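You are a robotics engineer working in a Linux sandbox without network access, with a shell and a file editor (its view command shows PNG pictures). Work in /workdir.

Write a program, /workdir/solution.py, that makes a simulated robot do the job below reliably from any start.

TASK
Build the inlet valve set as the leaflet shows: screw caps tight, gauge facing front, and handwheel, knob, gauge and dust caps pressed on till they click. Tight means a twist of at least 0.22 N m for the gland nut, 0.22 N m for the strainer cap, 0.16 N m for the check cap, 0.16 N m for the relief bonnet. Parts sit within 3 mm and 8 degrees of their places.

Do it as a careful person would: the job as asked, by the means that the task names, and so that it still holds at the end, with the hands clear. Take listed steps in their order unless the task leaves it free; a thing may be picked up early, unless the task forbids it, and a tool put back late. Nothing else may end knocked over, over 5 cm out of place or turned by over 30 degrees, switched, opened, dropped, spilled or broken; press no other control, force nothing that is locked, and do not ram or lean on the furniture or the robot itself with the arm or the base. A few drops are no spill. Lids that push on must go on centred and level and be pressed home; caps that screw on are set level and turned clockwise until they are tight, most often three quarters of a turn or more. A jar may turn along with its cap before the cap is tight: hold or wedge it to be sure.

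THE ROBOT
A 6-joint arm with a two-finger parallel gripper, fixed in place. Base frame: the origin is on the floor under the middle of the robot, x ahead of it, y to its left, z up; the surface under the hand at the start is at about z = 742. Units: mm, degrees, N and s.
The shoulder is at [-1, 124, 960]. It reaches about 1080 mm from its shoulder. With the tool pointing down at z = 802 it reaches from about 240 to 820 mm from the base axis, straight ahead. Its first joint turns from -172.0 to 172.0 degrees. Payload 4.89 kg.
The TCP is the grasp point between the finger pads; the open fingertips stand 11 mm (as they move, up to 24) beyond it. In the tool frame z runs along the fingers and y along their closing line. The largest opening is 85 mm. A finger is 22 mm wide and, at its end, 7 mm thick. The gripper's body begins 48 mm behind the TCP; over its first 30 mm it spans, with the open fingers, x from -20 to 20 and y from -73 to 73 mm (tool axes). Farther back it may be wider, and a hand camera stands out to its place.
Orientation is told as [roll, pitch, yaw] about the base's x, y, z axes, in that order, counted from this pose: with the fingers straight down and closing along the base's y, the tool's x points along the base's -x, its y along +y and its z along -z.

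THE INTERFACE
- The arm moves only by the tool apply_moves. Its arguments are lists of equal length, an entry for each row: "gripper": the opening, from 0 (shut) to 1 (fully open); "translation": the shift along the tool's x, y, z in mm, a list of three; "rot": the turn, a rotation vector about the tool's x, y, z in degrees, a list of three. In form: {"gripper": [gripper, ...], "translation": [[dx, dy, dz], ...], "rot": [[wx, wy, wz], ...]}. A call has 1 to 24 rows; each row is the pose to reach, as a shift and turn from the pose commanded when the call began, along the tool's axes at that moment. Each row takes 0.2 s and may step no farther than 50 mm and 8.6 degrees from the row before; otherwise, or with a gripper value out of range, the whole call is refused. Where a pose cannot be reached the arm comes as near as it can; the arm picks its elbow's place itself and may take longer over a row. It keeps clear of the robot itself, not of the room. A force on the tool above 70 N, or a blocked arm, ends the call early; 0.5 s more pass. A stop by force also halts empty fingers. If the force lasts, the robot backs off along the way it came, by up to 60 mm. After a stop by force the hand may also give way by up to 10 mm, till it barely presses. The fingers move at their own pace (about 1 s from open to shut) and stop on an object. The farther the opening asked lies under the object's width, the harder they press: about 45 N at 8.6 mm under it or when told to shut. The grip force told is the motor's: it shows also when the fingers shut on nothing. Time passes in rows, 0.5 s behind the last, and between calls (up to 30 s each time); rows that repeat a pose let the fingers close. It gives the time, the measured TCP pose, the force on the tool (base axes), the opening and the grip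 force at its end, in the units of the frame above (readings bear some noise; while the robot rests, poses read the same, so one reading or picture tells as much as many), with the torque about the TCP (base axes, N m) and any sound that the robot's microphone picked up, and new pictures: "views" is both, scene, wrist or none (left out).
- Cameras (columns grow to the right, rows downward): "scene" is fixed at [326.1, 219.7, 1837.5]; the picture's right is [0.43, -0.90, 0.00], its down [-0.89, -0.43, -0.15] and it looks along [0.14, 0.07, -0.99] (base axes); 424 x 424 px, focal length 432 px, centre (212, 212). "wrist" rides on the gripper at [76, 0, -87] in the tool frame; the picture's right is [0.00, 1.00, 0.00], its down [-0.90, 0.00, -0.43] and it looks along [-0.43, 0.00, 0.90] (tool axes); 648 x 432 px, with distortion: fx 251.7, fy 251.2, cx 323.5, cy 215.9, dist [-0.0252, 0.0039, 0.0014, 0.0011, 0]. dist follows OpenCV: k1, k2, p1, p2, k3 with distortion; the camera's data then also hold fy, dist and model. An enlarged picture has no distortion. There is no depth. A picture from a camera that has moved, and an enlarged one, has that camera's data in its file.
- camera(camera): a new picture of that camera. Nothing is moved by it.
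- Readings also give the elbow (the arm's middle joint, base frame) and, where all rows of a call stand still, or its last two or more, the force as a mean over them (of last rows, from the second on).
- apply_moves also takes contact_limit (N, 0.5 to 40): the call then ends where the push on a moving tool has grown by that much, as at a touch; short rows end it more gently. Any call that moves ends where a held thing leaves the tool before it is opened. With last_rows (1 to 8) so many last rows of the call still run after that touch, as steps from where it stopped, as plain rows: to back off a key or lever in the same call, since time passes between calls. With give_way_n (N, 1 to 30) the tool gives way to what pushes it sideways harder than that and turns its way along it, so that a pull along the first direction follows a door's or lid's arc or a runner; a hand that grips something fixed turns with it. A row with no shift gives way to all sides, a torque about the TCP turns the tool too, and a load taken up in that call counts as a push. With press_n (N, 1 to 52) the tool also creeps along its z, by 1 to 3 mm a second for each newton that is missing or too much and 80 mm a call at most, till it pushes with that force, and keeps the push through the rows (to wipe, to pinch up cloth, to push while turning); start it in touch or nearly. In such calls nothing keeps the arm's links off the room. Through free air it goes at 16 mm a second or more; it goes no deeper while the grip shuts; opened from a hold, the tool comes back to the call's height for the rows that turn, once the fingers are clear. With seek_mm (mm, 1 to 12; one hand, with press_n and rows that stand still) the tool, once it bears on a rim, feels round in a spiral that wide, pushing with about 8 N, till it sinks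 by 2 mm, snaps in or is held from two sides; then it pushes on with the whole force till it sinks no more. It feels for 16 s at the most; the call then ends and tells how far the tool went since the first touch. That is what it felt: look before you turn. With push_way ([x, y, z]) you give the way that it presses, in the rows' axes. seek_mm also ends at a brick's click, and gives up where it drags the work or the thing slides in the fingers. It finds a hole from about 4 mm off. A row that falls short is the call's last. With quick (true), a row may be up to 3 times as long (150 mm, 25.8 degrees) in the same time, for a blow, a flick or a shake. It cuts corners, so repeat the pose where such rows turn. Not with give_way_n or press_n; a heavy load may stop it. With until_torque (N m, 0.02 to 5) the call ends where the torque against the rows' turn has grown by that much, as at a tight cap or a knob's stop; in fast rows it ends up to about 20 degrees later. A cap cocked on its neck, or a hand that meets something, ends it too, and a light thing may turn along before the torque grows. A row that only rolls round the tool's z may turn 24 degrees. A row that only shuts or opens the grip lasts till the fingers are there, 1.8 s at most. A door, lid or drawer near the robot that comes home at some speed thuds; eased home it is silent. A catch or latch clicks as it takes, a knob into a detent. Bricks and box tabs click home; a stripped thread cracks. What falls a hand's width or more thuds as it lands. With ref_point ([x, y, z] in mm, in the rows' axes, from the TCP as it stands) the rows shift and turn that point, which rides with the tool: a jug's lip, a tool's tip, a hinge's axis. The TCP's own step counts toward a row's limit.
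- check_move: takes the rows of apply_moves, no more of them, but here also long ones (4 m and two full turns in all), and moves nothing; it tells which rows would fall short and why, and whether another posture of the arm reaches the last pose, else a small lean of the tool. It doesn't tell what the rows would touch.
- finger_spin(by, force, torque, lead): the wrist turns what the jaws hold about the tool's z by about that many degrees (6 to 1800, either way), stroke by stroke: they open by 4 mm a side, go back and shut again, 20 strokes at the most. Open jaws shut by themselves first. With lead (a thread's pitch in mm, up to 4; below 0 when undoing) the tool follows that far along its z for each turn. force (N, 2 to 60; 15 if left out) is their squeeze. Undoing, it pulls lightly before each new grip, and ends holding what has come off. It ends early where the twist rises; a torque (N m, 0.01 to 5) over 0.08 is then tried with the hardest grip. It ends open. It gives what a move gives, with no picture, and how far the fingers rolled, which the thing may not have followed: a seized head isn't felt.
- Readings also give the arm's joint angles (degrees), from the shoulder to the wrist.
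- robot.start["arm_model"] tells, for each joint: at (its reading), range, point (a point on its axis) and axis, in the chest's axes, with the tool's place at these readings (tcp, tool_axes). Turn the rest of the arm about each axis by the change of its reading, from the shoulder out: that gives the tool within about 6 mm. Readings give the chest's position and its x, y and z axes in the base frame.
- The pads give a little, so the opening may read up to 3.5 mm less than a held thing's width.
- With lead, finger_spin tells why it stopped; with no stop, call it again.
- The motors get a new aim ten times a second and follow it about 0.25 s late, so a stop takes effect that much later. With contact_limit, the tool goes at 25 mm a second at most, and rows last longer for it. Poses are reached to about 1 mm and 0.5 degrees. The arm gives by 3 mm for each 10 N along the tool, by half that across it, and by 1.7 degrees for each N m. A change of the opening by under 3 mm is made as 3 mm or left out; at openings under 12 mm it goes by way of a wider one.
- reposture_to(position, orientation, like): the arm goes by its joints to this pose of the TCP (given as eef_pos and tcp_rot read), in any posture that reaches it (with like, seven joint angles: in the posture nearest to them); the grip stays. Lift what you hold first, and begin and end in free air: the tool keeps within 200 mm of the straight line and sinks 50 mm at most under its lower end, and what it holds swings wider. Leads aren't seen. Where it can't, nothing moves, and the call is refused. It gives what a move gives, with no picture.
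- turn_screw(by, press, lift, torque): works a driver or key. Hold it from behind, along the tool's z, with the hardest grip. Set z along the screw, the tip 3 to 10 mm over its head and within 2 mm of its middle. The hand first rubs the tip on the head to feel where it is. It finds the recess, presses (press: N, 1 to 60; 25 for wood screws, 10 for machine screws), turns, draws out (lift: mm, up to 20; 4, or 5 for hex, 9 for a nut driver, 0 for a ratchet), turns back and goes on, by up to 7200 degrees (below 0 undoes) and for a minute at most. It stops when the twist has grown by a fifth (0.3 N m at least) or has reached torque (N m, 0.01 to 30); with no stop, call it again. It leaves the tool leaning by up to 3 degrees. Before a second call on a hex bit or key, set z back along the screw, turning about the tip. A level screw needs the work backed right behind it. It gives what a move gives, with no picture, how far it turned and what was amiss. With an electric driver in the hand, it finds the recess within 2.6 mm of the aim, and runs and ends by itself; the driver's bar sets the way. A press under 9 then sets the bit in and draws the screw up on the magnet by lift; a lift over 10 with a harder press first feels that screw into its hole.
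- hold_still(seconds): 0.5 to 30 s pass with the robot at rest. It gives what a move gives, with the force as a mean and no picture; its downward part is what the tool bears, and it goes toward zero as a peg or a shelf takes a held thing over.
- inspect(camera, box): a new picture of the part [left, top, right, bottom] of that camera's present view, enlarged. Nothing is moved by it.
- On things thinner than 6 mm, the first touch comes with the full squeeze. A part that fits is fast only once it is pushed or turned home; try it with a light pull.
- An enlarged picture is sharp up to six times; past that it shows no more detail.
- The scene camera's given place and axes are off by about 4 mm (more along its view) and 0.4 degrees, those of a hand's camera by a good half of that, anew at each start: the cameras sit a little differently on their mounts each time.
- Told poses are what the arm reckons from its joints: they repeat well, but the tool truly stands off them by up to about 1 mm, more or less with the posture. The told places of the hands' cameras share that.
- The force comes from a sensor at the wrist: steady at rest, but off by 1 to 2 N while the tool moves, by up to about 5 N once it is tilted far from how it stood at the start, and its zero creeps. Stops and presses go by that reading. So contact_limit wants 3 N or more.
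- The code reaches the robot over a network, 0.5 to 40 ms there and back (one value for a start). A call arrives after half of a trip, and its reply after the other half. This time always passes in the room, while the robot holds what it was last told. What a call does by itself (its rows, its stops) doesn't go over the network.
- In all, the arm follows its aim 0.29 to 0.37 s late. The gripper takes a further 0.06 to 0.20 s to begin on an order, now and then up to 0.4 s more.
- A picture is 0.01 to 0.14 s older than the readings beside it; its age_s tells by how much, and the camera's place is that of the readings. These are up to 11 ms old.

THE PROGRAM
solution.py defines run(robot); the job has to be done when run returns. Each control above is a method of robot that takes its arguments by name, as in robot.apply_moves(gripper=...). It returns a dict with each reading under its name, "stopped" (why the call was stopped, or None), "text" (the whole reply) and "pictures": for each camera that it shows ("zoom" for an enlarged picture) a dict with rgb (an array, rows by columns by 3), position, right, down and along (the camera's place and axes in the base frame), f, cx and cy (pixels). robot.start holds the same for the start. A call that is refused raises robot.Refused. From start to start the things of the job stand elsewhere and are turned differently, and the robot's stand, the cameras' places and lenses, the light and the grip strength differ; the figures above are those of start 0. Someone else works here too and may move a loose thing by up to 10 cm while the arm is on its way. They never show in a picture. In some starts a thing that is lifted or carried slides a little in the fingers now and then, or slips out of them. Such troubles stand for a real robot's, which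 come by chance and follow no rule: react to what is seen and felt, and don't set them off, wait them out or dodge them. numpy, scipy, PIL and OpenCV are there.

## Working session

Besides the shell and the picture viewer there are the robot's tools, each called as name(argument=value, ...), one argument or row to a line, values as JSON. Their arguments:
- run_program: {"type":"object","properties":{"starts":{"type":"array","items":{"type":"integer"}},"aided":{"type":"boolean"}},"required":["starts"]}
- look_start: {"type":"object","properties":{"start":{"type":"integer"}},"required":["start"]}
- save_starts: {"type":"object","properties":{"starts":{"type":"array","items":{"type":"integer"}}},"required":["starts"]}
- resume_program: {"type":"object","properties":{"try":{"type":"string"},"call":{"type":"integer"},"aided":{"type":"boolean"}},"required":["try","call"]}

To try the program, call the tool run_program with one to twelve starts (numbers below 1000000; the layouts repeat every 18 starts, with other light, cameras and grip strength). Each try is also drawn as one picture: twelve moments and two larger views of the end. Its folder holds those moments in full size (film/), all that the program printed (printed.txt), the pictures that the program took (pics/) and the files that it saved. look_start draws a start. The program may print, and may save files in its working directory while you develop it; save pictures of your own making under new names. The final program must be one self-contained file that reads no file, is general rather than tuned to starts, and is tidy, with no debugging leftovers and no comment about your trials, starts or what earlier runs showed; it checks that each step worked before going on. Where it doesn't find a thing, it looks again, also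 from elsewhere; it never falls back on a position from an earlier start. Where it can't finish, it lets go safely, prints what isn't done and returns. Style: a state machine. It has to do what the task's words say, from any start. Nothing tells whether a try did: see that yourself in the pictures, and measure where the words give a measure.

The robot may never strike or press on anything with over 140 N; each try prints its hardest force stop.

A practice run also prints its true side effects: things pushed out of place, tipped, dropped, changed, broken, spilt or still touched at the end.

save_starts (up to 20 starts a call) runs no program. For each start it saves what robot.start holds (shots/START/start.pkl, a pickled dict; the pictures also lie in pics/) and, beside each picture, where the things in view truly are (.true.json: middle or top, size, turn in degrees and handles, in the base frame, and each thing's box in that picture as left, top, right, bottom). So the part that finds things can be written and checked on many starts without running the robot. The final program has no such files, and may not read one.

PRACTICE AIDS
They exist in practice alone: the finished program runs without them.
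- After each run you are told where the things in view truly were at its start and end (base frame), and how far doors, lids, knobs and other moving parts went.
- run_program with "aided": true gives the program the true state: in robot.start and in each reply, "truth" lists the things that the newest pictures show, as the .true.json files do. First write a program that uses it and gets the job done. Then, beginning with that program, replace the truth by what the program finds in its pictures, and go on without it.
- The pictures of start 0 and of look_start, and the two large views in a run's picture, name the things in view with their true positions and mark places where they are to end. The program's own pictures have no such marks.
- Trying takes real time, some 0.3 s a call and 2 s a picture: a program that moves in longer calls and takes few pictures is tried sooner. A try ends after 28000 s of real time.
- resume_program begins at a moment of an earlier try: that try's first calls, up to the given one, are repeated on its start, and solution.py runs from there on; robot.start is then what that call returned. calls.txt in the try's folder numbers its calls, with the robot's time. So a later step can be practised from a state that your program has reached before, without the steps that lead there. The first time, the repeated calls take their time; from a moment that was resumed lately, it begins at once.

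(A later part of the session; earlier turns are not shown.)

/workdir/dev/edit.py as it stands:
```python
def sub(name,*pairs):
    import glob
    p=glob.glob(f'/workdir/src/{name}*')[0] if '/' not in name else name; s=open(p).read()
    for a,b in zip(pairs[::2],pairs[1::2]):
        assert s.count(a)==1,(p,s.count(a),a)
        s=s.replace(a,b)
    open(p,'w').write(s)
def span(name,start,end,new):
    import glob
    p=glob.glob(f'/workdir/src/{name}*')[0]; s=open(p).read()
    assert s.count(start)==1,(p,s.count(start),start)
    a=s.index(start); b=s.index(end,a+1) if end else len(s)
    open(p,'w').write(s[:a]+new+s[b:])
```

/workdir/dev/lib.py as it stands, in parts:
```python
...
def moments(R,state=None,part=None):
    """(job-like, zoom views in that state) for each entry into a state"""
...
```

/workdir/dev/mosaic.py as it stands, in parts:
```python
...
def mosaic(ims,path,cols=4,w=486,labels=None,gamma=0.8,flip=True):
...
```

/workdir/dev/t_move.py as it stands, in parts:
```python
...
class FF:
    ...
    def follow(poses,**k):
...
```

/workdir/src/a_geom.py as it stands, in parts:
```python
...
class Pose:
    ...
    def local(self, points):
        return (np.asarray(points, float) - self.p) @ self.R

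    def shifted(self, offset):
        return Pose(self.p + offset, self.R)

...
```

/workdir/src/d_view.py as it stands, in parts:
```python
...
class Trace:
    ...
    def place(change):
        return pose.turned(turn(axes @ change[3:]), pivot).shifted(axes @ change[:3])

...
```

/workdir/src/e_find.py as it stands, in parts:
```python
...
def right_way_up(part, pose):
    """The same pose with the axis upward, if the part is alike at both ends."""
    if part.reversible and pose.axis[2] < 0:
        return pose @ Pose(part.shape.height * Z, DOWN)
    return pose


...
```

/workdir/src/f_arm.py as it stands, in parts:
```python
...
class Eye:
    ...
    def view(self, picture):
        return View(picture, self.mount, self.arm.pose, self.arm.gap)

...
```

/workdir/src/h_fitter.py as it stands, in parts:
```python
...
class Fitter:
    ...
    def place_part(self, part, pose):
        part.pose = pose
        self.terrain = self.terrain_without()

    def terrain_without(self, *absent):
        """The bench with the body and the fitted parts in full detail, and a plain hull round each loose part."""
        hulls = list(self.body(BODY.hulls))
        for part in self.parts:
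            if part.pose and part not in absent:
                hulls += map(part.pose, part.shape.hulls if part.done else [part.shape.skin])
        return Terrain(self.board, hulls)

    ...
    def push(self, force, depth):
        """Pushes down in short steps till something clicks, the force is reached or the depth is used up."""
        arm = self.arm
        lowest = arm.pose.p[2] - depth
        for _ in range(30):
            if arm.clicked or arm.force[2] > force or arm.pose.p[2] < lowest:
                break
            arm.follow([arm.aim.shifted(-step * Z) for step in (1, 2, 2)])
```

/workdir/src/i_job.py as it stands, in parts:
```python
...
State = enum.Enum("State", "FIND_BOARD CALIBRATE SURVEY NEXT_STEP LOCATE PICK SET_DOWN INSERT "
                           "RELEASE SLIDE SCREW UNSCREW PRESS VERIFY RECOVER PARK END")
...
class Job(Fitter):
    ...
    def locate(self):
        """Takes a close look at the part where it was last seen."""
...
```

```bash
cd /workdir && cat src/i_job.py; cat dev/trace.py dev/hook_drop.py; cat tr
```

```text
# -------------------------------------------------------------------------- the state machine

State = enum.Enum("State", "FIND_BOARD CALIBRATE SURVEY NEXT_STEP LOCATE PICK SET_DOWN INSERT "
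                           "RELEASE SLIDE SCREW UNSCREW PRESS VERIFY RECOVER PARK END")


def finishing(part):
    """The state that brings a part home once it has been put in."""
    return State.SLIDE if part.snug else State.SCREW if part.torque else State.PRESS if part.clicks else State.RELEASE


class Job(Fitter):
    """Each state is the method of that name; it returns the next state, or raises a Setback."""

    MOST_SETBACKS = 10  # for each part

    def __init__(self, robot):
        super().__init__(robot)
        self.part = self.parts[0]
        self.views = self.destination = None
        self.calibrated = False
        self.surveys = self.attempts = 0

    def run(self, state=State.FIND_BOARD):
        while state is not State.END:
            try:
                state = getattr(self, state.name.lower())()
            except (Setback, self.robot.Refused) as trouble:
                print(f"{self.part.name}, {state.name}: {trouble}")
                self.part.setbacks += 1
                if state is State.PARK:
                    state = State.END
                else:
                    state = State.RECOVER if self.part.setbacks <= self.MOST_SETBACKS else State.PARK
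        undone = [part.name for part in self.parts if not part.done]
        print("Not done: " + ", ".join(undone) if undone else "The valve set is built.")

    def find_board(self):
        """Finds the board roughly, from the start or from further to the sides."""
        home, views = self.arm.aim, []
        for bearing in (0, 25, -25):
            if bearing:
                self.arm.move(home.turned(turn(bearing * Z), Wrist.SHOULDER))
            views += [View(self.robot.camera(camera="scene")["pictures"]["scene"]), self.eye.glance()]
            board, score = match_board(views)
            if score > 0.7:
                self.place_body(board @ BODY_ON_BOARD)
                return State.CALIBRATE
        self.arm.move(home)
        raise Setback("the board isn't in sight")

    def calibrate(self):
        """Finds the valve body and how the camera sits on the hand, from six views and one touch."""
        arm, eye, views = self.arm, self.eye, []
        arm.opening, eye.mount = 24.0, np.zeros(6)
        stations = [(0, 0, 150, 160), (-100, 0, 75, 62), (0, -85, 75, 45), (0, 0, 65, 45), (0, 85, 75, 45), (100, 0, 75, 62)]
        for x, yaw, height, half in stations:
            self.travel(Pose(self.body([x, 0, PORT_TOP + height]), self.attitude(yaw)) @ Pose(-20 * X))
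            views.append(eye.zoom(self.body(corners((x - half, -70 if x else -45, PORT_TOP), (x + half, 30, PORT_TOP)))))
        share, body, mount = match_body(views, self.body)
        if share < 0.42:
            raise Setback("the valve body doesn't match its pictures")
        self.place_body(body)

        self.travel(Pose(body((PORT_TOP + fingertip(arm.gap) + 10) * Z), self.attitude(0)))
        if not arm.feel(-20, stride=1):
            raise Setback("the valve body isn't where it was seen")
        arm.rest(0.5)
        error = (arm.pose.p[2] - fingertip(arm.gap) - body.p[2] - PORT_TOP) * Z
        eye.mount = mount + [*(error @ arm.pose.R @ eye.on_tool.R), 0, 0, 0]
        self.place_body(body.shifted(error))
        self.withdraw()
        self.calibrated = True
        return State.SURVEY

    def survey(self):
        """Looks over the whole bench, each time from other places, and finds all the loose parts."""
        self.arm.opening = 0.0
        offset = 30 * RING[7 * self.surveys % 20] * min(self.surveys, 1)
        self.surveys += 1
        views = []
        for x, y, yaw in ((280, -35, 0), (0, -45, 0), (-280, -35, 0), (-130, 150, 85), (130, 150, -85)):
            tools = [Pose(self.board([x, y, 330] + offset + inward * unit([-x, 60 - y, 0])), self.attitude(yaw))
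                     for inward in range(0, 120, 20)]
            for tool in itertools.islice(filter(reachable, tools), 1):
                self.travel(tool)
                views.append(self.eye.panorama())
        self.cast = colour_cast(views, self.board)
        loose = [part for part in self.parts if not part.done]
        for part, pose in Finder(views, self.terrain_without(*loose), self.cast).sort_out(loose).items():
            part.pose = pose
        self.terrain = self.terrain_without()
        if self.part.pose is None:
            raise Setback("the part is nowhere in sight")
        return State.LOCATE

    def next_step(self):
        """Goes on to the leaflet's next part, after another look at the loose one that it will cover."""
        finished = self.part
        finished.done, self.attempts = True, 0
        self.terrain = self.terrain_without()
        waiting = [part for part in self.parts if not part.done]
        if not waiting:
            return State.PARK
        beneath = [part for part in self.parts if part.done and part.site == waiting[0].site]
        if beneath and beneath[-1] is not finished and not beneath[-1].fastened:
            self.part, beneath[-1].done = beneath[-1], False
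            return State.VERIFY
        self.part = waiting[0]
        return State.LOCATE if self.part.pose else State.SURVEY

    def locate(self):
        """Takes a close look at the part where it was last seen."""
        part, terrain = self.part, self.terrain_without(self.part)
        middle = part.pose(part.shape.middle)
        box = middle + ball_skin(part.shape.bound + 22)
        self.views = self.look_round(middle, middle[2] + 135, box, part.setbacks)
        spot = np.array([*middle[:2], terrain.height(middle)])
        found = Finder(self.views, terrain, self.cast).candidates(part, [spot], [part.pose])
        if not found or found[0][0] < 1.35:
            part.misses.append(middle)
            raise Setback("the part isn't where it was last seen")
        self.place_part(part, right_way_up(part, found[0][1]))
        return State.PICK

    def pick(self):
        """Plans a hold, makes sure that the part is still there, takes it and lifts it."""
        part, arm, terrain = self.part, self.arm, self.terrain_without(self.part)
        self.attempts += 1
        plan = next(Planner(terrain).plans(part, self.seat(part)), None)
        if not plan or self.attempts > 6 * (1 + part.setbacks):
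            raise Setback("no hold brings the part any further")
        hold, tool, arm.opening, self.destination = plan
        part.fumbles.append(tool)
        self.travel(self.over(tool, 12))
        view = self.eye.close_up(part.shape, part.pose, 12)
        seen, _ = fit(part.shape, [view], part.pose, [1, 1, 0.3, 0, 0, 0], covers=[(terrain, Pose())])
        if length(seen.p - part.pose.p) > 3 or Finder([view], terrain, self.cast).mark(part, seen, view) < 1.0:
            raise Setback("the part has moved")
        tool = tool.shifted(seen.p - part.pose.p)
        arm.settle(self.over(tool, 5))
        self.take(part, hold, tool)
        if arm.feel(10, limit=12, stride=4):
            self.open_fingers()
            raise Setback("the part is stuck")
        self.check_grip()
        part.fumbles.pop()
        return State.INSERT if length(self.destination.p - self.seat(part).p) < 1 else State.SET_DOWN

    def set_down(self):
        """Stands or lays the part on the board, to take it anew."""
        arm, destination = self.arm, self.destination
        self.travel(self.over(destination @ self.held.inverse(), 14))
        self.measure_load()
        pose = arm.pose @ self.held
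        tool = Pose(destination.p, swing(pose.axis, destination.axis) @ pose.R) @ self.held.inverse()
        arm.move(self.over(tool, 6), stride=20)
        arm.feel(-12, stride=1.5)
        self.open_fingers()
        self.withdraw()
        return State.LOCATE

    def insert(self):
        """Brings the part over its place, lines it up by sight and lowers it by feel."""
        part, arm = self.part, self.arm
        tool = self.over(self.destination @ self.held.inverse(), 14)
        self.carry_to_body(self.over(tool.shifted(-part.shape.radius * tool.R[:, 0] * [1, 1, 0]), 14))
        self.measure_load()
        pose = arm.pose @ self.held
        tool = Pose(self.measure_target(), swing(pose.axis, Z) @ pose.R) @ self.held.inverse()
        tool = tool.shifted(max(self.terrain.lift(tool(hand_skin(round(arm.gap + 3)))), 0) * Z)
        arm.settle(self.over(tool, 12), self.over(tool, 3, 0))
        arm.clicked = part.fastened = False
        self.lower(tool.p[2], part.allowance)
        return finishing(part)

    def release(self):
        """Lets go of a part that lies loosely in its place."""
        self.open_fingers()
        self.withdraw()
        return State.VERIFY

    def slide(self):
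        """Slides a ring down the part that it hugs, with the fingertips astride that part."""
        part, arm = self.part, self.arm
        if self.load:
            self.release()
        arm.grip(2 * length(part.shape.bore[0]) + 3)
        level = self.seat(part).p[2] + part.shape.height + fingertip(arm.gap)
        tool = self.over(Pose([*part.pose.p[:2], level], self.attitude(0)), 4)
        self.travel(tool)
        arm.settle(tool)
        arm.feel(level - tool.p[2], limit=6, stride=2)
        self.push(35, arm.pose.p[2] - level)
        self.withdraw()
        return State.VERIFY

    def screw(self):
        """Starts the cap's thread under a light push, then turns it till it is tight."""
        part, arm = self.part, self.arm
        hold = hold_from_above(part)
        if not self.load:
            self.take_again(part)
        foot = arm.pose(self.held.p)
        angles = np.linspace(0, min(90, 165 - spin_of(arm.aim)), 13)[1:]
        arm.follow([arm.aim.turned(turn(-angle * Z), foot) for angle in angles], press_n=8, until_torque=0.3)
        self.open_fingers()
        arm.settle(Pose(part.pose.p + hold.tool.p, swing(arm.pose.axis, -Z) @ arm.pose.R))
        part.fastened = any(arm.screw(1080, part.torque + 0.09) for _ in range(3))
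        arm.grip(hold.width + 12)
        self.withdraw()
        if not part.fastened:
            raise Setback("the cap doesn't get tight")
        return State.VERIFY

    def unscrew(self):
        """Undoes a cap that has jammed short of its seat, to set it on anew."""
        part, arm = self.part, self.arm
        self.take_again(part)
        self.open_fingers()
        arm.screw(-1440, 1.0)
        arm.grip(hold_from_above(part).width + 12)
        part.fastened = False
        self.withdraw()
        raise Setback("the cap had jammed short of its seat")

    def press(self):
        """Pushes the part home as it is held and, if that isn't enough, with shut fingers on its top."""
        part, arm = self.part, self.arm
        if self.load:
            self.push(32, (arm.pose @ self.held).p[2] - self.seat(part).p[2] + 2.5)
            arm.move(arm.pose)
            self.open_fingers()
            self.withdraw()
        if not arm.clicked:
            arm.grip(0)
            self.travel(Pose(part.pose.p + (part.shape.height + fingertip(0) + 10) * Z, arm.aim.R))
            arm.feel(-16, limit=5, stride=1.5)
            self.push(52, 8)
            self.withdraw()
        part.fastened = arm.clicked
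        if not part.fastened:
            raise Setback("the part didn't click")
        return State.VERIFY

    def verify(self):
        """Looks whether the part sits in its place, and decides what it still needs."""
        part, shape, seat = self.part, self.part.shape, self.seat(self.part)
        terrain = self.terrain_without(part)
        perch = max(terrain.lift(seat(shape.bulk)), 0)
        top = seat((perch + shape.height) * Z)
        box = np.vstack([seat.p - 10 * Z + 32 * RING, top + 4 * Z + 32 * RING])
        self.views = self.look_round(top, max(top[2] + 45, seat.p[2] + 100), box, part.setbacks)
        stack = self.measure_stack(part, self.views, [(shape, seat)])
        seat = Pose([*stack[0][1].p[:2], seat.p[2]], seat.R)
        pose = Finder(self.views, terrain, self.cast, stack).on_site(part, seat, perch)
        self.place_part(part, pose)
        if pose is None:
            return State.SURVEY
        aside, high = length((pose.p - seat.p)[:2]), pose.p[2] - seat.p[2]
        askew = angle_between(pose.axis, Z) if shape.round else length(rotvec(pose.R @ seat.R.T))
        lined_up = aside < 1.8 and askew < 6
        if lined_up and high < 2 and (part.fastened or not (part.torque or part.clicks)):
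            return State.NEXT_STEP
        if part.torque and part.fastened:
            return State.UNSCREW
        self.attempts += 1
        if lined_up and high < part.allowance and self.attempts % 3 and finishing(part) is not State.RELEASE:
            return finishing(part)
        return State.PICK

    def recover(self):
        """Gets the hand clear, and goes back to the state that can tell how things stand."""
        arm, part = self.arm, self.part
        arm.rest(2)
        arm.aim = arm.pose
        if not self.calibrated:
            arm.move(Pose([*arm.aim.p[:2], self.robot.start["eef_pos"][2]], arm.aim.R))
            return State.FIND_BOARD
        last_seen = arm.pose @ self.held if self.load else part.pose
        at_site = last_seen is None or length((last_seen.p - self.seat(part).p)[:2]) < 35
        if not self.holding():
            self.load = None
        elif not at_site:
            arm.feel(-200)
            self.open_fingers()
        elif arm.feel(self.over(arm.aim, 5).p[2] - arm.aim.p[2] + 1, limit=20):
            self.open_fingers()
        else:
            return State.INSERT
        self.withdraw()
        return State.VERIFY if at_site else State.SURVEY

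    def park(self):
        """Puts down what is still held, and takes the hand clear of the work."""
        if self.holding():
            spot = Planner(self.terrain).free_spots(self.load.shape, self.arm.pose.p)[0][1]
            self.travel(self.over(self.arm.pose.shifted(spot - self.arm.pose(self.held.p)), 10))
            self.arm.feel(-25)
            self.open_fingers()
        self.load = None
        if self.calibrated:
            self.travel(Pose(self.board([0, 60, 300]), self.attitude(0)))
        return State.END


def run(robot):
    Job(robot).run()


import traceback as _tb, base64 as _b64, zlib as _zlib, builtins as _bi
np.set_printoptions(precision=1,suppress=True,linewidth=250)
def _freeze(x):
    if isinstance(x,Pose): return ('Pose',x.p.tolist(),x.R.tolist())
    if isinstance(x,np.ndarray): return ('arr',x.tolist())
    if isinstance(x,Part): return ('Part',x.name)
    if isinstance(x,list): return [_freeze(y) for y in x]
    if isinstance(x,np.generic): return x.item()
    return x
def _melt(x,job):
    if isinstance(x,tuple) and x and x[0]=='Pose': return Pose(*x[1:])
    if isinstance(x,tuple) and x and x[0]=='arr': return np.array(x[1])
    if isinstance(x,tuple) and x and x[0]=='Part': return next(p for p in job.parts if p.name==x[1])
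    if isinstance(x,list): return [_melt(y,job) for y in x]
    return x
_STATIC=('name','shape','hues','site','seat','tip','onto','torque','clicks','snug','reversible','shade','stands')
def _snap(job):
    return dict(job={k:_freeze(v) for k,v in vars(job).items() if k not in('robot','arm','eye','parts','terrain','views') and not callable(v) or isinstance(v,Pose)},
                parts=[{k:_freeze(v) for k,v in vars(p).items() if k not in _STATIC} for p in job.parts],
                arm={k:_freeze(getattr(job.arm,k)) for k in('aim','opening','clicked','pose','gap','force')},mount=job.eye.mount.tolist())
def _restore(job,s):
    for k,v in s['job'].items(): setattr(job,k,_melt(v,job))
    for p,d in zip(job.parts,s['parts']):
        for k,v in d.items(): setattr(p,k,_melt(v,job))
    for k,v in s['arm'].items(): setattr(job.arm,k,_melt(v,job))
    job.eye.mount=np.array(s['mount']); job.terrain=job.terrain_without()
_RESUME=None; _STOP=None; _HOOK=None
class _Halt(Exception): pass
def run(robot):
    r=_Proxy(robot); notes=[]; f=open('trace.txt','w',buffering=1); G=globals(); said=[]
    def log(*a,**k): _bi.print(*a,file=f)
    def say(*a,**k):
        log(*a)
        if not str(a[0]).startswith('   #'): said.append(' '.join(map(str,a)))
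    G['print']=say; G['log']=log
    if 'eef_pos' not in r.start or _RESUME: r.start=dict(r.hold_still(seconds=.5)); r.start['pictures']=r.camera(camera='wrist')['pictures']
    job=Job(r); r.verbose=True; state=State.FIND_BOARD
    if _RESUME:
        name,s=_pickle.loads(_zlib.decompress(_b64.b64decode(_RESUME))); _restore(job,s); state=State[name]; r.frame=job.body
    L=lambda pose:pose and '%s ax%s'%(job.body.local(pose.p),np.degrees(np.arcsin(np.clip(pose.axis@job.body.R,-1,1))))
    def wrapm(obj,name,after):
        old=getattr(obj,name)
        def new(*a,**k):
            o=old(*a,**k); after(o,*a); return o
        setattr(obj,name,new)
    def viewed(v,*a): v.n=r.n
    wrapm(Eye,'view',viewed)
    def pano(v,*a):
        d=dict(v.__dict__); d['rgb']=cv2.imencode('.png',np.uint8(v.rgb+.5))[1]; d['blurred']={}
        for k in('told','pose','tool'): d[k]=(d[k].p,d[k].R)
        notes.append(('pano',r.n,d))
    wrapm(Eye,'panorama',pano)
    wrapm(Finder,'sort_out',lambda o,*a:log('  survey','; '.join('%s %s'%(p.name,L(q)) for p,q in o.items())))
    wrapm(Finder,'candidates',lambda o,F,p,sp,*e:e and log('  cands',[v.n for v in F.views],' | '.join('%.2f %s'%(s,L(q)) for s,q in o[:3])))
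    wrapm(Finder,'presence',lambda o,F,p,q:log('  presence %.2f'%o,[v.n for v in F.views],L(q)))
    cur=[None]
    olds=Arm.settle
    def news(s,*g):
        n=r.n; olds(s,*g); notes.append(('settle',n,r.n,g[-1].p))
    Arm.settle=news
    wrapm(Finder,'mark',lambda o,F,p,q,v:cur[0]=='PICK' and log('  mark %.2f'%o))
    oldfit=G['fit']
    def newfit(shape,views,pose,*a,**k):
        o=oldfit(shape,views,pose,*a,**k); who=_tb.extract_stack(limit=2)[0].name
        if who not in('refine','attempt','on_site'):
            R=views[0].tool.R if who=='measure_load' else job.body.R
            log('  fit',who,[v.n for v in views],'d',np.round((o[0].p-(job.arm.pose@job.held if who=='measure_load' else pose).p)@R,2).tolist(),'rot',rotvec(o[0].R@(job.arm.pose@job.held if who=='measure_load' else pose).R.T)@R,'%.2f'%o[1])
        return o
    G['fit']=newfit
    for st in State:
        if st is State.END: continue
        def make(st,old):
            def new():
                notes.append(('state',r.n,st.name,job.part.name,_snap(job))); cur[0]=st.name
                if job.body: r.frame=job.body
                log('==',st.name,job.part.name,'#%d t=%.0f'%(r.n,r.last['time']),L(job.part.pose) or '')
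                if _STOP and (st.name,job.part.name)==_STOP: raise _Halt
                if _HOOK:
                    o=_HOOK(job,st)
                    if o: return o
                return old()
            return new
        setattr(job,st.name.lower(),make(st,getattr(job,st.name.lower())))
    try: job.run(state)
    except _Halt: pass
    except Exception: say(_tb.format_exc()[-900:])
    finally:
        r.dump(notes); _bi.print('\n'.join(said))
import os as _os
_S={}
def _HOOK(job,st):
    arm=job.arm; part=job.part
    if not _S:
        k=int(abs(job.robot.start['pictures']['scene']['position'][0])*10+abs(job.robot.start['eef_pos'][1])*10); rng=np.random.default_rng(k+1)
        _S['todo']={job.parts[i].name:rng.choice(['site','lane','near','front']) for i in rng.choice(19,4,replace=False)}; log('EXP',_S)
        _S['un']=k%2==0
        old=job.carry_to_body
        def carry(goal):
            mode=_S['todo'].pop(job.part.name,None)
            if not mode: return old(goal)
            old(goal.shifted(-{'site':0,'near':25,'lane':85,'front':50}[mode]*job.board.R[:,1]))
            o=arm.opening; arm.grip(arm.gap+8); arm.grip(o); raise Slip('EXP dropped at '+mode)
        job.carry_to_body=carry
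    if st is State.NEXT_STEP and part.name=='check cap' and _S['un']: _S['un']=False; return State.UNSCREW
    if st is State.RECOVER and part.setbacks>4: print('EXP GIVE UP',part.name); raise _Halt
#!/bin/bash
sed -n "/$2/,/$3/p" /workdir/runs/$1/trace.txt | sed -E "s/'stopped': .stopped in row [0-9]+: the force on the tool changed by as much.{0,95}/TOUCH/; s/'push_way': [^]]*//; s/[][,'{}]//g; s/ +/ /g; s/contact_limit: /cl/; s/ apply / /; s/ Tz -?0.0[0-9]?//" | grep . | cut -c1-${4:-220}
```

```bash
cd /workdir && ./tr 019_start7 "== SLIDE" "== VERIFY" 200 | head -60; grep -c UNSCREW runs/019_*/trace.txt
```

```text
== SLIDE filter seal #292 t=469 
== RELEASE filter seal #292 t=469 
 # 293 -65.1 0.9 104.3 50.0 F 0.0 -0.6 0.2 gap 42.3 0.0 
 # 294 -65.3 0.8 122.2 50.0 F -0.7 -0.5 -0.6 gap 42.3 0.1 
 # 295 -65.3 0.8 122.2 50.0 F -0.4 -0.6 -0.3 gap 25.5 0.0 
 # 296 -65.9 0.3 112.7 49.5 F -0.4 -0.8 -0.5 gap 25.5 0.0 
 # 297 -65.3 1.1 112.8 49.5 F 0.0 -0.7 -0.1 gap 25.5 0.1 
 # 298 -65.9 0.3 112.8 49.5 F 0.3 -0.3 -0.4 gap 25.5 0.0 
 # 299 cl6 -65.3 -0.1 108.2 49.5 F -0.2 0.0 0.9 gap 25.5 0.1 TOUCH
 # 300 -65.2 0.1 108.0 49.5 F -0.6 0.1 4.3 gap 25.5 0.1 
 # 301 -65.3 0.5 107.8 49.5 F -0.5 -0.3 7.0 gap 25.5 0.0 
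 # 302 -65.7 0.7 107.3 49.5 F -0.4 -0.6 10.8 gap 25.5 0.7 
 # 303 -65.5 0.8 105.3 49.5 F -0.4 0.1 11.2 gap 25.5 0.8 
 # 304 -65.4 0.8 104.1 49.6 F -0.6 -0.2 12.0 gap 25.5 1.4 
 # 305 -65.7 0.1 96.4 49.5 F 0.0 -0.8 0.3 gap 25.5 0.1 
 # 306 -65.7 0.2 94.8 49.5 F -0.5 -0.1 1.2 gap 25.5 0.1 
 # 307 -65.7 0.2 94.7 49.5 F -1.4 -0.7 4.8 gap 25.5 0.4 
 # 308 -65.6 0.7 94.7 49.6 F -0.8 -0.1 -0.8 gap 25.5 0.1 stopped: stopped in row 3: the force on the tool passed its limit at 70 N (the readings are from after the stop); the commanded pose is now the
 # 309 -65.5 0.4 94.6 49.6 F -0.8 -1.0 3.8 gap 25.5 0.4 stops so far: 1 the hardest at 70 N
 # 310 -65.5 0.4 94.5 49.6 F -2.1 -1.9 8.4 gap 25.5 0.6 stops so far: 1 the hardest at 70 N
 # 311 -65.5 0.4 94.5 49.6 F -3.2 -2.6 13.3 gap 25.5 1.0 stops so far: 1 the hardest at 70 N
 # 312 -65.6 0.4 94.4 49.6 F -4.3 -3.4 17.4 gap 26.1 2.0 stops so far: 1 the hardest at 70 N
 # 313 -65.8 0.2 122.1 49.5 F -0.8 0.0 -0.3 gap 25.5 0.1 stops so far: 1 the hardest at 70 N
== VERIFY filter seal #313 t=499 -65.5 0.5 79.3 ax 0.1 0. 89.9
runs/019_start10/trace.txt:0
runs/019_start14/trace.txt:0
runs/019_start16/trace.txt:0
runs/019_start17/trace.txt:0
runs/019_start3/trace.txt:0
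runs/019_start7/trace.txt:0
```

```bash
cd /workdir && grep -n -E "^==|EXP|: the |Not done" runs/019_start10/trace.txt | grep -v "#.*apply" | grep -i -E "check (spring|cap)|EXP|Not done" | cut -c1-160 | head -60
```

```text
2:EXP {'todo': {'check cap': np.str_('near'), 'check spring': np.str_('site'), 'tap spindle': np.str_('front'), 'check poppet': np.str_('near')}}
147:check poppet, INSERT: EXP dropped at near
379:tap spindle, INSERT: EXP dropped at front
570:== LOCATE check spring #488 t=774 [-18.4 -93.3   0.7] ax[ 0.  0. 90.]
574:== PICK check spring #492 t=780 [-18.4 -93.5  -0. ] ax[ 0.  0. 90.]
582:== INSERT check spring #498 t=789 
586:check spring, INSERT: EXP dropped at site
587:== RECOVER check spring #501 t=796 
590:== VERIFY check spring #503 t=800 
601:== SURVEY check spring #507 t=805 
609:== LOCATE check spring #543 t=827 [35.5 69.8  8.7] ax[44.4 45.6  0. ]
614:== PICK check spring #548 t=865 [35.7 70.3  5.8] ax[44.3 45.7  0. ]
622:== SET_DOWN check spring #554 t=880 
641:== LOCATE check spring #561 t=893 [-142.3 -165.     5.8] ax[-37.4  52.6   0.2]
645:== PICK check spring #565 t=898 [-141.4 -165.1    5.8] ax[-37.4  52.6   0.2]
655:== SET_DOWN check spring #573 t=912 
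674:== LOCATE check spring #580 t=925 [-150.8 -170.2    0.5] ax[-0.2  0.1 89.8]
679:== PICK check spring #585 t=935 [-150.3 -169.6    0.7] ax[ 0.  0. 90.]
688:== INSERT check spring #592 t=947 
706:== RELEASE check spring #597 t=958 
709:== VERIFY check spring #599 t=961 [-0.2  0.3 57.2] ax[-0.  -0.2 89.8]
720:== NEXT_STEP check spring #603 t=966 [-0.1 -0.4 57.7] ax[ 0.3  0.2 89.7]
980:== VERIFY check spring #761 t=1400 [-0.1 -0.4 57.7] ax[ 0.3  0.2 89.7]
991:== NEXT_STEP check spring #765 t=1407 [-0.3 -0.4 57.8] ax[ 0.4  0.1 89.6]
992:== LOCATE check cap #765 t=1407 [   0.3 -154.8    0.1] ax[ 0.  0. 90.]
996:== PICK check cap #769 t=1413 [   0.4 -155.1   -0.4] ax[ 0.  0. 90.]
1004:== INSERT check cap #775 t=1424 
1008:check cap, INSERT: EXP dropped at near
1009:== RECOVER check cap #778 t=1430 
1012:== VERIFY check cap #780 t=1434 
1025:== SURVEY check cap #784 t=1440 
1033:check cap, SURVEY: the part is nowhere in sight
1034:== RECOVER check cap #820 t=1462 
1037:== VERIFY check cap #822 t=1489 
1050:== SURVEY check cap #826 t=1494 
1058:== LOCATE check cap #862 t=1518 [383.   19.5  11. ] ax[  7.7  71.2 -17.1]
1062:check cap, LOCATE: the part isn't where it was last seen
1063:== RECOVER check cap #866 t=1546 [383.   19.5  11. ] ax[  7.7  71.2 -17.1]
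1066:== SURVEY check cap #868 t=1551 [383.   19.5  11. ] ax[  7.7  71.2 -17.1]
1074:check cap, SURVEY: the part is nowhere in sight
1075:== RECOVER check cap #904 t=1572 
1078:== VERIFY check cap #906 t=1598 
1092:== SURVEY check cap #911 t=1606 
1100:check cap, SURVEY: the part is nowhere in sight
1101:== RECOVER check cap #947 t=1629 
1102:EXP GIVE UP check cap
```

```bash
cd /workdir && cat dev/lib.py dev/proxy.py | cut -c1-260; ls runs/019_start10 | head; ls runs/019_start10/pics | sed -n '1,3p;$p'
```

```text
import glob,pickle,sys,time,json
sys.path.insert(0,'/workdir')
from dev.mosaic import mosaic
PIXEL_SHIFT=0.5
exec(compile(''.join(open(f).read() for f in sorted(glob.glob('/workdir/src/*.py'))),'all.py','exec'))
np.set_printoptions(precision=2,suppress=True,linewidth=200)
def draw(view,items,im=None,up=1):
    if im is None: im=cv2.resize(view.rgb,None,fx=up,fy=up,interpolation=cv2.INTER_CUBIC)
    for shape,pose in items:
        pts,_=shape.edges(pose.local(view.pose.p),max(.3,5/up/view.scale(pose.p))); pts=pose(pts); pts=pts[view.sees(pts)]
        for u,v in (view.project(pts)+.5)*up-.5: cv2.circle(im,(int(u*16),int(v*16)),10,(255,0,255),-1,cv2.LINE_AA,4)
    return im
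def load(run):
    o,yaw,T,out=pickle.load(open(f'/workdir/runs/{run}/data.pkl','rb'))
    return Pose(o,turn(yaw*Z)),T,[(n,View(p,tool=tool_pose(r),gap=r['finger_gap'])) for n,p,t,r in out]
def energy(items,rs,zs,cover=None):
    E=np.zeros((len(zs),len(rs))); N=E+1e-6
    a=np.linspace(0,2*np.pi,72,endpoint=False); ring=np.column_stack([np.cos(a),np.sin(a),0*a]); tg=np.column_stack([-np.sin(a),np.cos(a),0*a])
    for v,pose in items:
        t=v.tones(0.9)
        for i,z in enumerate(zs):
            P=rs[:,None,None]*ring+z*Z
            uv=v.project(pose(P)); al=unit(v.project(pose(P+.1*tg))-uv); n=al[...,::-1]*[1,-1]
            g=length((sample(t,uv+.7*n)-sample(t,uv-.7*n))*[1,1.6,1.3]); h=length((sample(t,uv+.7*al)-sample(t,uv-.7*al))*[1,1.6,1.3])
            g=np.maximum(g-2*h,0); ok=v.sees(pose(P))
            E[i]+=(ok*g/(g+.12)).sum(1); N[i]+=ok.sum(1)
    return E/N
def show_energy(E,rs,zs,prof=None,S=30):
    from scipy import ndimage as nd
    pk=(E==nd.maximum_filter(E,(15,5)))&(E>0.35*E.max())
    print(' '.join('(%.2f,%.1f):%.2f'%(rs[j],zs[i],E[i,j]) for i,j in zip(*np.nonzero(pk))))
    im=cv2.resize(E[::-1]/E.max(),(int((rs[-1]-rs[0])*S),int((zs[-1]-zs[0])*S)))
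    im=cv2.applyColorMap(np.uint8(255*im),cv2.COLORMAP_INFERNO)
    if prof is not None: cv2.polylines(im,[np.int32([[(r-rs[0])*S,(zs[-1]-z)*S] for r,z in prof])],False,(0,255,0))
    return im
def truth(i):
    T=json.load(open(f'/workdir/shots/{i%18}/pics/000_scene.true.json'))['things']
    s=[np.array(t['centre']) for t in T if t['name']=='fibre seal']
    o=(s[0]+s[1])/2; o[2]-=11.5
    return Pose(o,turn(heading(s[1]-s[0])*Z)),T
class Run:
    def __init__(s,name):
        s.d=f'/workdir/runs/{name}'; s.log,s.notes=pickle.load(open(s.d+'/log.pkl','rb')); s.by={l[0]:l for l in s.log}
    def view(s,n,mount=np.zeros(6)):
        kind=s.by[n][1]; fs=sorted(glob.glob(f'{s.d}/pics/*_%s.json'%('zoom' if kind=='inspect' else 'wrist')),key=lambda x:int(x.split('/')[-1].split('_')[0]))[kind!='inspect':]
        f=fs[[l[0] for l in s.log if l[1]==kind and l[2]['camera']=='wrist'].index(n)]; p=json.load(open(f)); p['rgb']=cv2.imread(f[:-4]+'png')[...,::-1].copy()
        r=s.by[n][3]; return View(p,np.array(mount),tool_pose(r),r['finger_gap'])
STARTS=(18,20,22,26,29,30,31,32,33,34)
KIND={'seat bush':'bush','strainer basket':'basket','check poppet':'poppet','relief piston':'piston','tap spindle':'spindle','check spring':'cspring','relief spring':'rspring','spring collar':'collar','gland nut':'nut','strainer cap':'scap','check cap':'ccap',
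def thaw(d):
    v=View.__new__(View); v.__dict__.update(d); v.rgb=cv2.imdecode(d['rgb'],1); v.blurred={}; v.heed=np.float32(1)
    for k in('told','pose','tool'): setattr(v,k,Pose(*d[k]))
    return v
def data(i,kind):
    notes=pickle.load(open(f'/workdir/runs/011_start{i}/log.pkl','rb'))[1]
    return [(d and thaw(d),e) for k,d,e in notes if k==kind]

def setup(i):
    S=data(i,'survey'); B=Pose(*S[0][1]); V=[v for v,e in S]; body=B@BODY_ON_BOARD
    pts=B(grid((-370,-60,0),(370,80,0),10).reshape(-1,3))
    cast=np.median(np.vstack([sample(v.tones(.8),v.project(pts)[None])[0][v.sees(pts)] for v in V]),0)[1:]-USUAL_WOOD
    for v in V:
        v.rgb=v.rgb[22:,12:1765]; v.centre=v.centre-[12,22]; v.size=np.array(v.rgb.shape[1::-1]); v.blurred={}
    return B,V,Terrain(B,body(BODY.hulls)),cast
TRUE={'filter seal':'fibre seal','gauge seal':'fibre seal','handwheel':'tap handwheel','blue dust cap':'dust cap','red dust cap':'dust cap'}
def melt(x):
    if isinstance(x,tuple) and x and x[0]=='Pose': return Pose(*x[1:])
    if isinstance(x,tuple) and x and x[0]=='arr': return np.array(x[1])
    if isinstance(x,list): return [melt(y) for y in x]
    return x
class Fake: pass
def moments(R,state=None,part=None):
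    """(job-like, zoom views in that state) for each entry into a state"""
    S=[n for n in R.notes if n[0]=='state']
    for a,b in zip(S,S[1:]+[(0,10**9)]):
        if state not in (None,a[2]) or part not in (None,a[3]): continue
        j=Job.__new__(Job); j.parts=leaflet(); s=a[4]
        for p,d in zip(j.parts,s['parts']):
            for k,v in d.items(): setattr(p,k,melt(v))
        for k,v in s['job'].items(): setattr(j,k,next(p for p in j.parts if p.name==v[1]) if isinstance(v,tuple) and v and v[0]=='Part' else melt(v))
        j.mount=np.array(s['mount']); j.n=a[1]; j.n1=b[1]; j.state=a[2]
        j.ns=[l[0] for l in R.log if a[1]<l[0]<=b[1] and l[1]=='inspect']
        j.get=lambda j=j:[R.view(n,j.mount) for n in j.ns]
        yield j


import pickle as _pickle, time as _time
class _Proxy:
    def __init__(s,robot):
        s._r=robot; s.start=robot.start; s.Refused=robot.Refused; s.n=0; s.log=[]; s.truth={}; s.verbose=False; s.frame=Pose()
        s._note(robot.start); s.last=robot.start
    def _note(s,o):
        names={t['name'] for t in o.get('truth') or []}
        for n in names: s.truth[n]=[t for t in o['truth'] if t['name']==n]
    def __getattr__(s,name):
        def call(**kw):
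            s.n+=1
            o=getattr(s._r,name)(**kw); s._note(o)
            if 'eef_pos' in o: s.last=o
            opts={k:v for k,v in kw.items() if k not in('gripper','translation','rot')}
            s.log.append((s.n,name,opts,{k:v for k,v in {**s.last,**o}.items() if k!='pictures'}))
            if s.verbose and 'eef_pos' in o:
                std=('time','eef_pos','tcp_rot','ft_force','ft_torque','finger_gap','grasp_force','joint angles','elbow','chest position','chest axes','text','pictures','truth',"joints allow a turn about the tool's z of")
                print('   #',s.n,name[:5],opts or '',np.round(s.frame.local(o['eef_pos']),1).tolist(),o['tcp_rot'][2],'F',o['ft_force'],'Tz',o['ft_torque'][2],'gap',o['finger_gap'],o['grasp_force'],{k:(v[:150] if isinstance(v,str) else v) for k,v in o.items() 
            return o
        return call
    def dump(s,extra=None): _pickle.dump((s.log,extra),open('log.pkl','wb'))
calls.txt
film
film.png
log.pkl
pics
printed.txt
solution.py
trace.txt
000_scene.json
000_scene.png
000_wrist.json
999_zoom.png
```

```bash
cd /workdir && cat dev/mosaic.py && cat > dev/t_x.py <<'E'
from dev.lib import *
R=Run('019_start10')
ims=[]
for n in (763,765,782,784):
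    try: ims.append(R.view(n).rgb)
    except Exception as e: print(n,e)
mosaic(ims,'show/x.png',2) if False else cv2.imwrite('show/x.png',np.vstack([np.hstack([cv2.resize(i,(480,400)) for i in ims[k:k+2]]) for k in (0,2)])[...,::-1])
j=next(moments(R,'VERIFY','check spring'))
for l in R.log:
    for t in l[3].get('truth') or []:
        if t['name']=='check spring' and 758<l[0]<790 and l[1]=='inspect': print(l[0],j.body.local(t['centre']))
E
./py dev/t_x.py
```

```text
import cv2,numpy as np
def mosaic(ims,path,cols=4,w=486,labels=None,gamma=0.8,flip=True):
    out=[]
    for i,im in enumerate(ims):
        im=im[::-1,::-1] if flip else im
        h=int(w*ims[0].shape[0]/ims[0].shape[1])
        im=cv2.resize(np.ascontiguousarray(im[...,::-1]),(w,h),interpolation=cv2.INTER_AREA)
        im=(255*(im/255.)**gamma).astype('uint8')
        if labels: cv2.putText(im,str(labels[i]),(3,15),0,0.5,(255,255,255),1)
        out.append(im)
    while len(out)%cols: out.append(out[0]*0)
    cv2.imwrite(path,np.vstack([np.hstack(out[i:i+cols]) for i in range(0,len(out),cols)]))
759 [-1.05 -0.41 71.66]
761 [-1.05 -0.41 71.66]
763 [-1.05 -0.41 71.66]
765 [-1.05 -0.41 71.66]
767 [-1.05 -0.41 71.66]
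769 [-1.05 -0.41 71.66]
771 [-1.05 -0.41 71.66]
782 [-2.26 90.14  5.66]
784 [-2.26 90.14  5.66]
786 [-2.26 90.14  5.66]
787 [-2.26 90.14  5.66]
788 [-2.26 90.14  5.66]
789 [-2.26 90.14  5.66]
```

View /workdir/show/x.png

```text
The path /workdir/show/x.png does not exist. Please provide a valid path.
```

```bash
cd /workdir && cat dev/edit.py && cat > /tmp/e.py <<'E'
from dev.edit import *
sub('h_','''            arm.follow([arm.aim.shifted(-step * Z) for step in (1, 2, 2)])
''','''            if arm.follow([arm.aim.shifted(-step * Z) for step in (1, 2, 2)]):
                break
''')
sub('i_','self.push(35, arm.pose.p[2] - level)','self.push(35, arm.pose.p[2] - level - 0.8)')
span('i_','    def next_step(self):','    def locate(self):','''    def unchecked(self):
        """The loose part that the present one will cover, unless it has just been seen in its place."""
        beneath = [part for part in self.parts if part.done and part.site == self.part.site][-1:]
        return next((part for part in beneath if part is not self.checked and not part.fastened), None)

    def next_step(self):
        """Goes on to the leaflet's next part, after another look at the loose one that it will cover."""
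        waiting = [part for part in self.parts if not part.done]
        if not waiting:
            return State.PARK
        self.part, self.attempts = waiting[0], 0
        if beneath := self.unchecked():
            self.part, beneath.done = beneath, False
            return State.VERIFY
        return State.LOCATE if self.part.pose else State.SURVEY

''')
sub('i_','''        self.place_part(part, right_way_up(part, found[0][1]))
        return State.PICK
''','''        self.place_part(part, right_way_up(part, found[0][1]))
        return State.NEXT_STEP if self.unchecked() else State.PICK
''',
'self.views = self.destination = None','self.views = self.destination = self.checked = None',
'''or part.clicks)):
            return State.NEXT_STEP
''','''or part.clicks)):
            part.done, self.checked = True, part
            self.terrain = self.terrain_without()
            return State.NEXT_STEP
''',
'''        if pose is None:
            return State.SURVEY
''','''        if pose is None:
            self.checked = None
            return State.SURVEY
''')
E
./py /tmp/e.py; grep -n "def unchecked" -A22 src/i_job.py | head -30; ls runs | tr '\n' ' '
```

```text
def sub(name,*pairs):
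    import glob
    p=glob.glob(f'/workdir/src/{name}*')[0] if '/' not in name else name; s=open(p).read()
    for a,b in zip(pairs[::2],pairs[1::2]):
        assert s.count(a)==1,(p,s.count(a),a)
        s=s.replace(a,b)
    open(p,'w').write(s)
def span(name,start,end,new):
    import glob
    p=glob.glob(f'/workdir/src/{name}*')[0]; s=open(p).read()
    assert s.count(start)==1,(p,s.count(start),start)
    a=s.index(start); b=s.index(end,a+1) if end else len(s)
    open(p,'w').write(s[:a]+new+s[b:])
97:    def unchecked(self):
98-        """The loose part that the present one will cover, unless it has just been seen in its place."""
99-        beneath = [part for part in self.parts if part.done and part.site == self.part.site][-1:]
100-        return next((part for part in beneath if part is not self.checked and not part.fastened), None)
101-
102-    def next_step(self):
103-        """Goes on to the leaflet's next part, after another look at the loose one that it will cover."""
104-        waiting = [part for part in self.parts if not part.done]
105-        if not waiting:
106-            return State.PARK
107-        self.part, self.attempts = waiting[0], 0
108-        if beneath := self.unchecked():
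109-            self.part, beneath.done = beneath, False
110-            return State.VERIFY
111-        return State.LOCATE if self.part.pose else State.SURVEY
112-
113-    def locate(self):
114-        """Takes a close look at the part where it was last seen."""
115-        part, terrain = self.part, self.terrain_without(self.part)
116-        middle = part.pose(part.shape.middle)
117-        box = middle + ball_skin(part.shape.bound + 22)
118-        self.views = self.look_round(middle, middle[2] + 135, box, part.setbacks)
119-        spot = np.array([*middle[:2], terrain.height(middle)])
002_start2 003_start0 004_start0 005_start1 006_start0 006_start13 006_start15 007_start1 008_start1 009_start1 010_start1 011_start18 011_start20 011_start22 011_start26 011_start29 011_start30 011_start31 011_start32 011_start33 011_start34 012_start0 012_start1 014_start11 014_start12 014_start13 014_start15 014_start2 014_start4 014_start5 014_start8 015_start12 015_start4 015_start5 016_start12 016_start4 016_start5 017_start4 017_start5 018_start0 018_start1 018_start3 018_start6 018_start7 018_start9 019_start10 019_start14 019_start16 019_start17 019_start3 019_start7 
```

```bash
cd /workdir && ./build "resume=019_start14:NEXT_STEP:check cap" as=UNSCREW "stop=LOCATE:relief bonnet"
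```

```text
call 706
```

resume_program(
  try="019_start14",
  call=706,
  aided=true,
)

```text
start 14: the program ran to its end; ended at 1583 s after 33 calls; force stops 0; side effects: none; picture: runs/020_start14/film.png
truly, at the start (base frame, mm): seat bush middle [276.0, 475.0, 752.0], turned 165.0 degrees; tap spindle middle [482.0, 481.0, 782.0], turned -84.0 degrees; strainer basket middle [637.0, 311.0, 773.0], turned -36.0 degrees; fibre seal middle [535.0, 341.0, 767.0], turned -49.0 degrees; fibre seal middle [666.0, 191.0, 767.0], turned -49.0 degrees; check poppet middle [445.0, 457.0, 773.0], turned 99.0 degrees; check spring middle [821.0, 360.0, 770.0], turned 72.0 degrees; relief piston middle [609.0, 75.0, 751.0], turned -50.0 degrees; relief spring middle [633.0, 154.0, 772.0], turned 127.0 degrees; spring collar middle [848.0, 210.0, 769.0], turned -49.0 degrees; gland nut middle [496.0, 283.0, 770.0], turned -102.0 degrees; tap handwheel middle [486.0, 624.0, 763.0], turned -49.0 degrees; strainer cap middle [532.0, 571.0, 774.0], turned -49.0 degrees; check cap middle [600.0, 266.0, 775.0], turned -49.0 degrees; relief bonnet middle [731.0, -17.0, 768.0], turned -19.0 degrees; test knob middle [828.0, 6.0, 764.0], turned -49.0 degrees
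truly, at the end (base frame, mm): fibre seal middle [804.0, 268.0, 824.0], turned -49.0 degrees; relief piston middle [761.0, 319.0, 829.0], turned 100.0 degrees; relief spring middle [761.0, 319.0, 830.0], turned 132.0 degrees; spring collar middle [762.0, 319.0, 850.0], turned 150.0 degrees; gland nut middle [630.0, 467.0, 821.0], turned -117.0 degrees; tap handwheel middle [486.0, 624.0, 763.0], turned -49.0 degrees; strainer cap middle [673.0, 418.0, 826.0], turned -52.0 degrees; check cap middle [717.0, 368.0, 827.0], turned -40.0 degrees; relief bonnet middle [732.0, -18.0, 768.0], turned -17.0 degrees; test knob middle [828.0, 6.0, 764.0], turned -49.0 degrees; pressure gauge middle [941.0, 105.0, 798.0], turned -49.0 degrees; dust cap middle [430.0, 575.0, 765.0], turned -49.0 degrees; dust cap middle [763.0, 59.0, 765.0], turned 90.0 degrees; valve body middle [708.0, 360.0, 789.0], turned -49.0 degrees; valve set leaflet middle [990.0, 429.0, 876.0], turned -54.0 degrees; valve kit board middle [672.0, 328.0, 759.0], turned -49.0 degrees
check cap, UNSCREW: the cap had jammed short of its seat
```

```bash
cd /workdir && ./tr 020_start14 "== UNSCREW" "== LOCATE" 260 | grep -v -E "presence|fit " | head -50
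```

```text
== UNSCREW check cap #2 t=1400 -0.1 -0.3 51.7 ax 0.1 0.4 89.6
 # 3 -0.1 0.2 122.8 41.5 F -1.3 0.0 -0.3 gap 38.4 0.0 
 # 4 cl5 0.1 -0.0 95.9 41.4 F -0.9 0.0 -0.4 gap 38.4 0.1 
 # 5 0.1 -0.0 96.0 41.4 F -1.3 -0.4 -0.5 gap 25.6 40.4 
 # 6 0.1 -0.0 95.9 41.4 F -1.0 -0.2 -0.6 gap 37.6 0.0 
 # 7 finge by: -1440 force: 25 torque: 1.0 lead: -1.7 0.1 0.3 100.0 171.6 F -1.0 0.0 -0.6 gap 38.4 0.1 fingers rolled: -850.0 strokes: 6
 # 8 0.1 0.3 100.0 171.6 F -1.2 -0.4 -0.6 gap 38.4 0.0 
 # 9 -0.0 0.3 129.3 171.6 F -1.1 0.0 -1.1 gap 38.4 0.2 
check cap UNSCREW: the cap had jammed short of its seat
== RECOVER check cap #9 t=1480 -0.2 -0.2 51.7 ax 0.3 -0.1 89.7
 # 10 hold_ seconds: 2 -0.0 0.3 129.2 171.6 F -1.1 -0.3 -1.3 gap 38.4 0.0 
 # 11 -0.0 0.2 134.0 171.6 F -1.2 -0.4 -0.7 gap 38.4 0.1 
== VERIFY check cap #11 t=1484 -0.2 -0.2 51.7 ax 0.3 -0.1 89.7
 # 12 7.8 50.2 168.6 111.6 F -1.0 -0.6 -0.8 gap 38.4 0.0 
 # 14 -27.0 -43.4 169.0 111.1 F -0.4 -0.1 -0.5 gap 38.4 0.1 
== SCREW check cap #15 t=1489 0. -0. 55.1 ax-0.2 0.2 89.7
 # 16 -0.6 -0.1 125.9 41.3 F -0.9 0.1 -1.0 gap 38.4 0.0 
 # 17 cl5 -0.3 -0.1 100.3 41.3 F -0.8 -0.1 -0.4 gap 38.4 0.1 
 # 18 -0.1 -0.2 100.5 41.3 F -0.7 -0.1 -0.2 gap 25.6 39.8 
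 # 19 press_n: 8 until_torque: 0.3 -0.2 0.1 100.1 -48.6 F -2.4 -1.1 7.6 gap 25.6 39.9 
 # 20 -0.2 0.1 100.1 -48.6 F -1.4 -0.4 -0.5 gap 37.6 0.1 
 # 21 0.1 1.0 97.7 -48.6 F -1.2 0.0 -0.5 gap 37.2 0.1 
 # 22 -0.3 0.2 98.9 -48.6 F -0.8 -0.2 -0.9 gap 37.2 0.0 
 # 23 finge by: 1080 force: 25 torque: 0.25 lead: 1.7 0.1 0.3 95.7 -33.3 F -1.3 -0.1 -0.4 gap 38.4 0.2 stopped: the twist at the wrist rose to the torque asked for fingers rolled: 745.0 strokes: 6
 # 24 0.1 0.3 95.7 -33.3 F -1.0 -0.5 -0.6 gap 38.4 0.0 
 # 25 0.2 -0.0 132.3 -33.3 F -0.8 0.0 -0.6 gap 38.4 0.1 
== VERIFY check cap #25 t=1571 0. 0.1 54.7 ax-0.1 -0. 89.9
 # 26 7.6 50.6 168.8 111.4 F -1.1 -0.3 -1.0 gap 38.4 0.0 
 # 28 -26.2 -43.5 168.4 111.3 F -0.8 0.0 -0.6 gap 38.4 0.1 
== NEXT_STEP check cap #29 t=1578 0.1 0.2 51.8 ax-0.2 0.1 89.8
== VERIFY spring collar #29 t=1578 66.4 1. 90.8 ax-0. 0.2 89.8
 # 30 39.6 -43.6 190.8 111.3 F -1.1 -0.5 -0.8 gap 38.4 0.1 
 # 32 73.7 50.4 191.2 111.3 F -1.1 0.1 -0.7 gap 38.4 0.0 
== NEXT_STEP spring collar #33 t=1583 66.6 0.8 90.8 ax-0. 0.2 89.8
== LOCATE relief bonnet #33 t=1583 310.6 -272.7 6.8 ax-20.5 67.9 7.9
```

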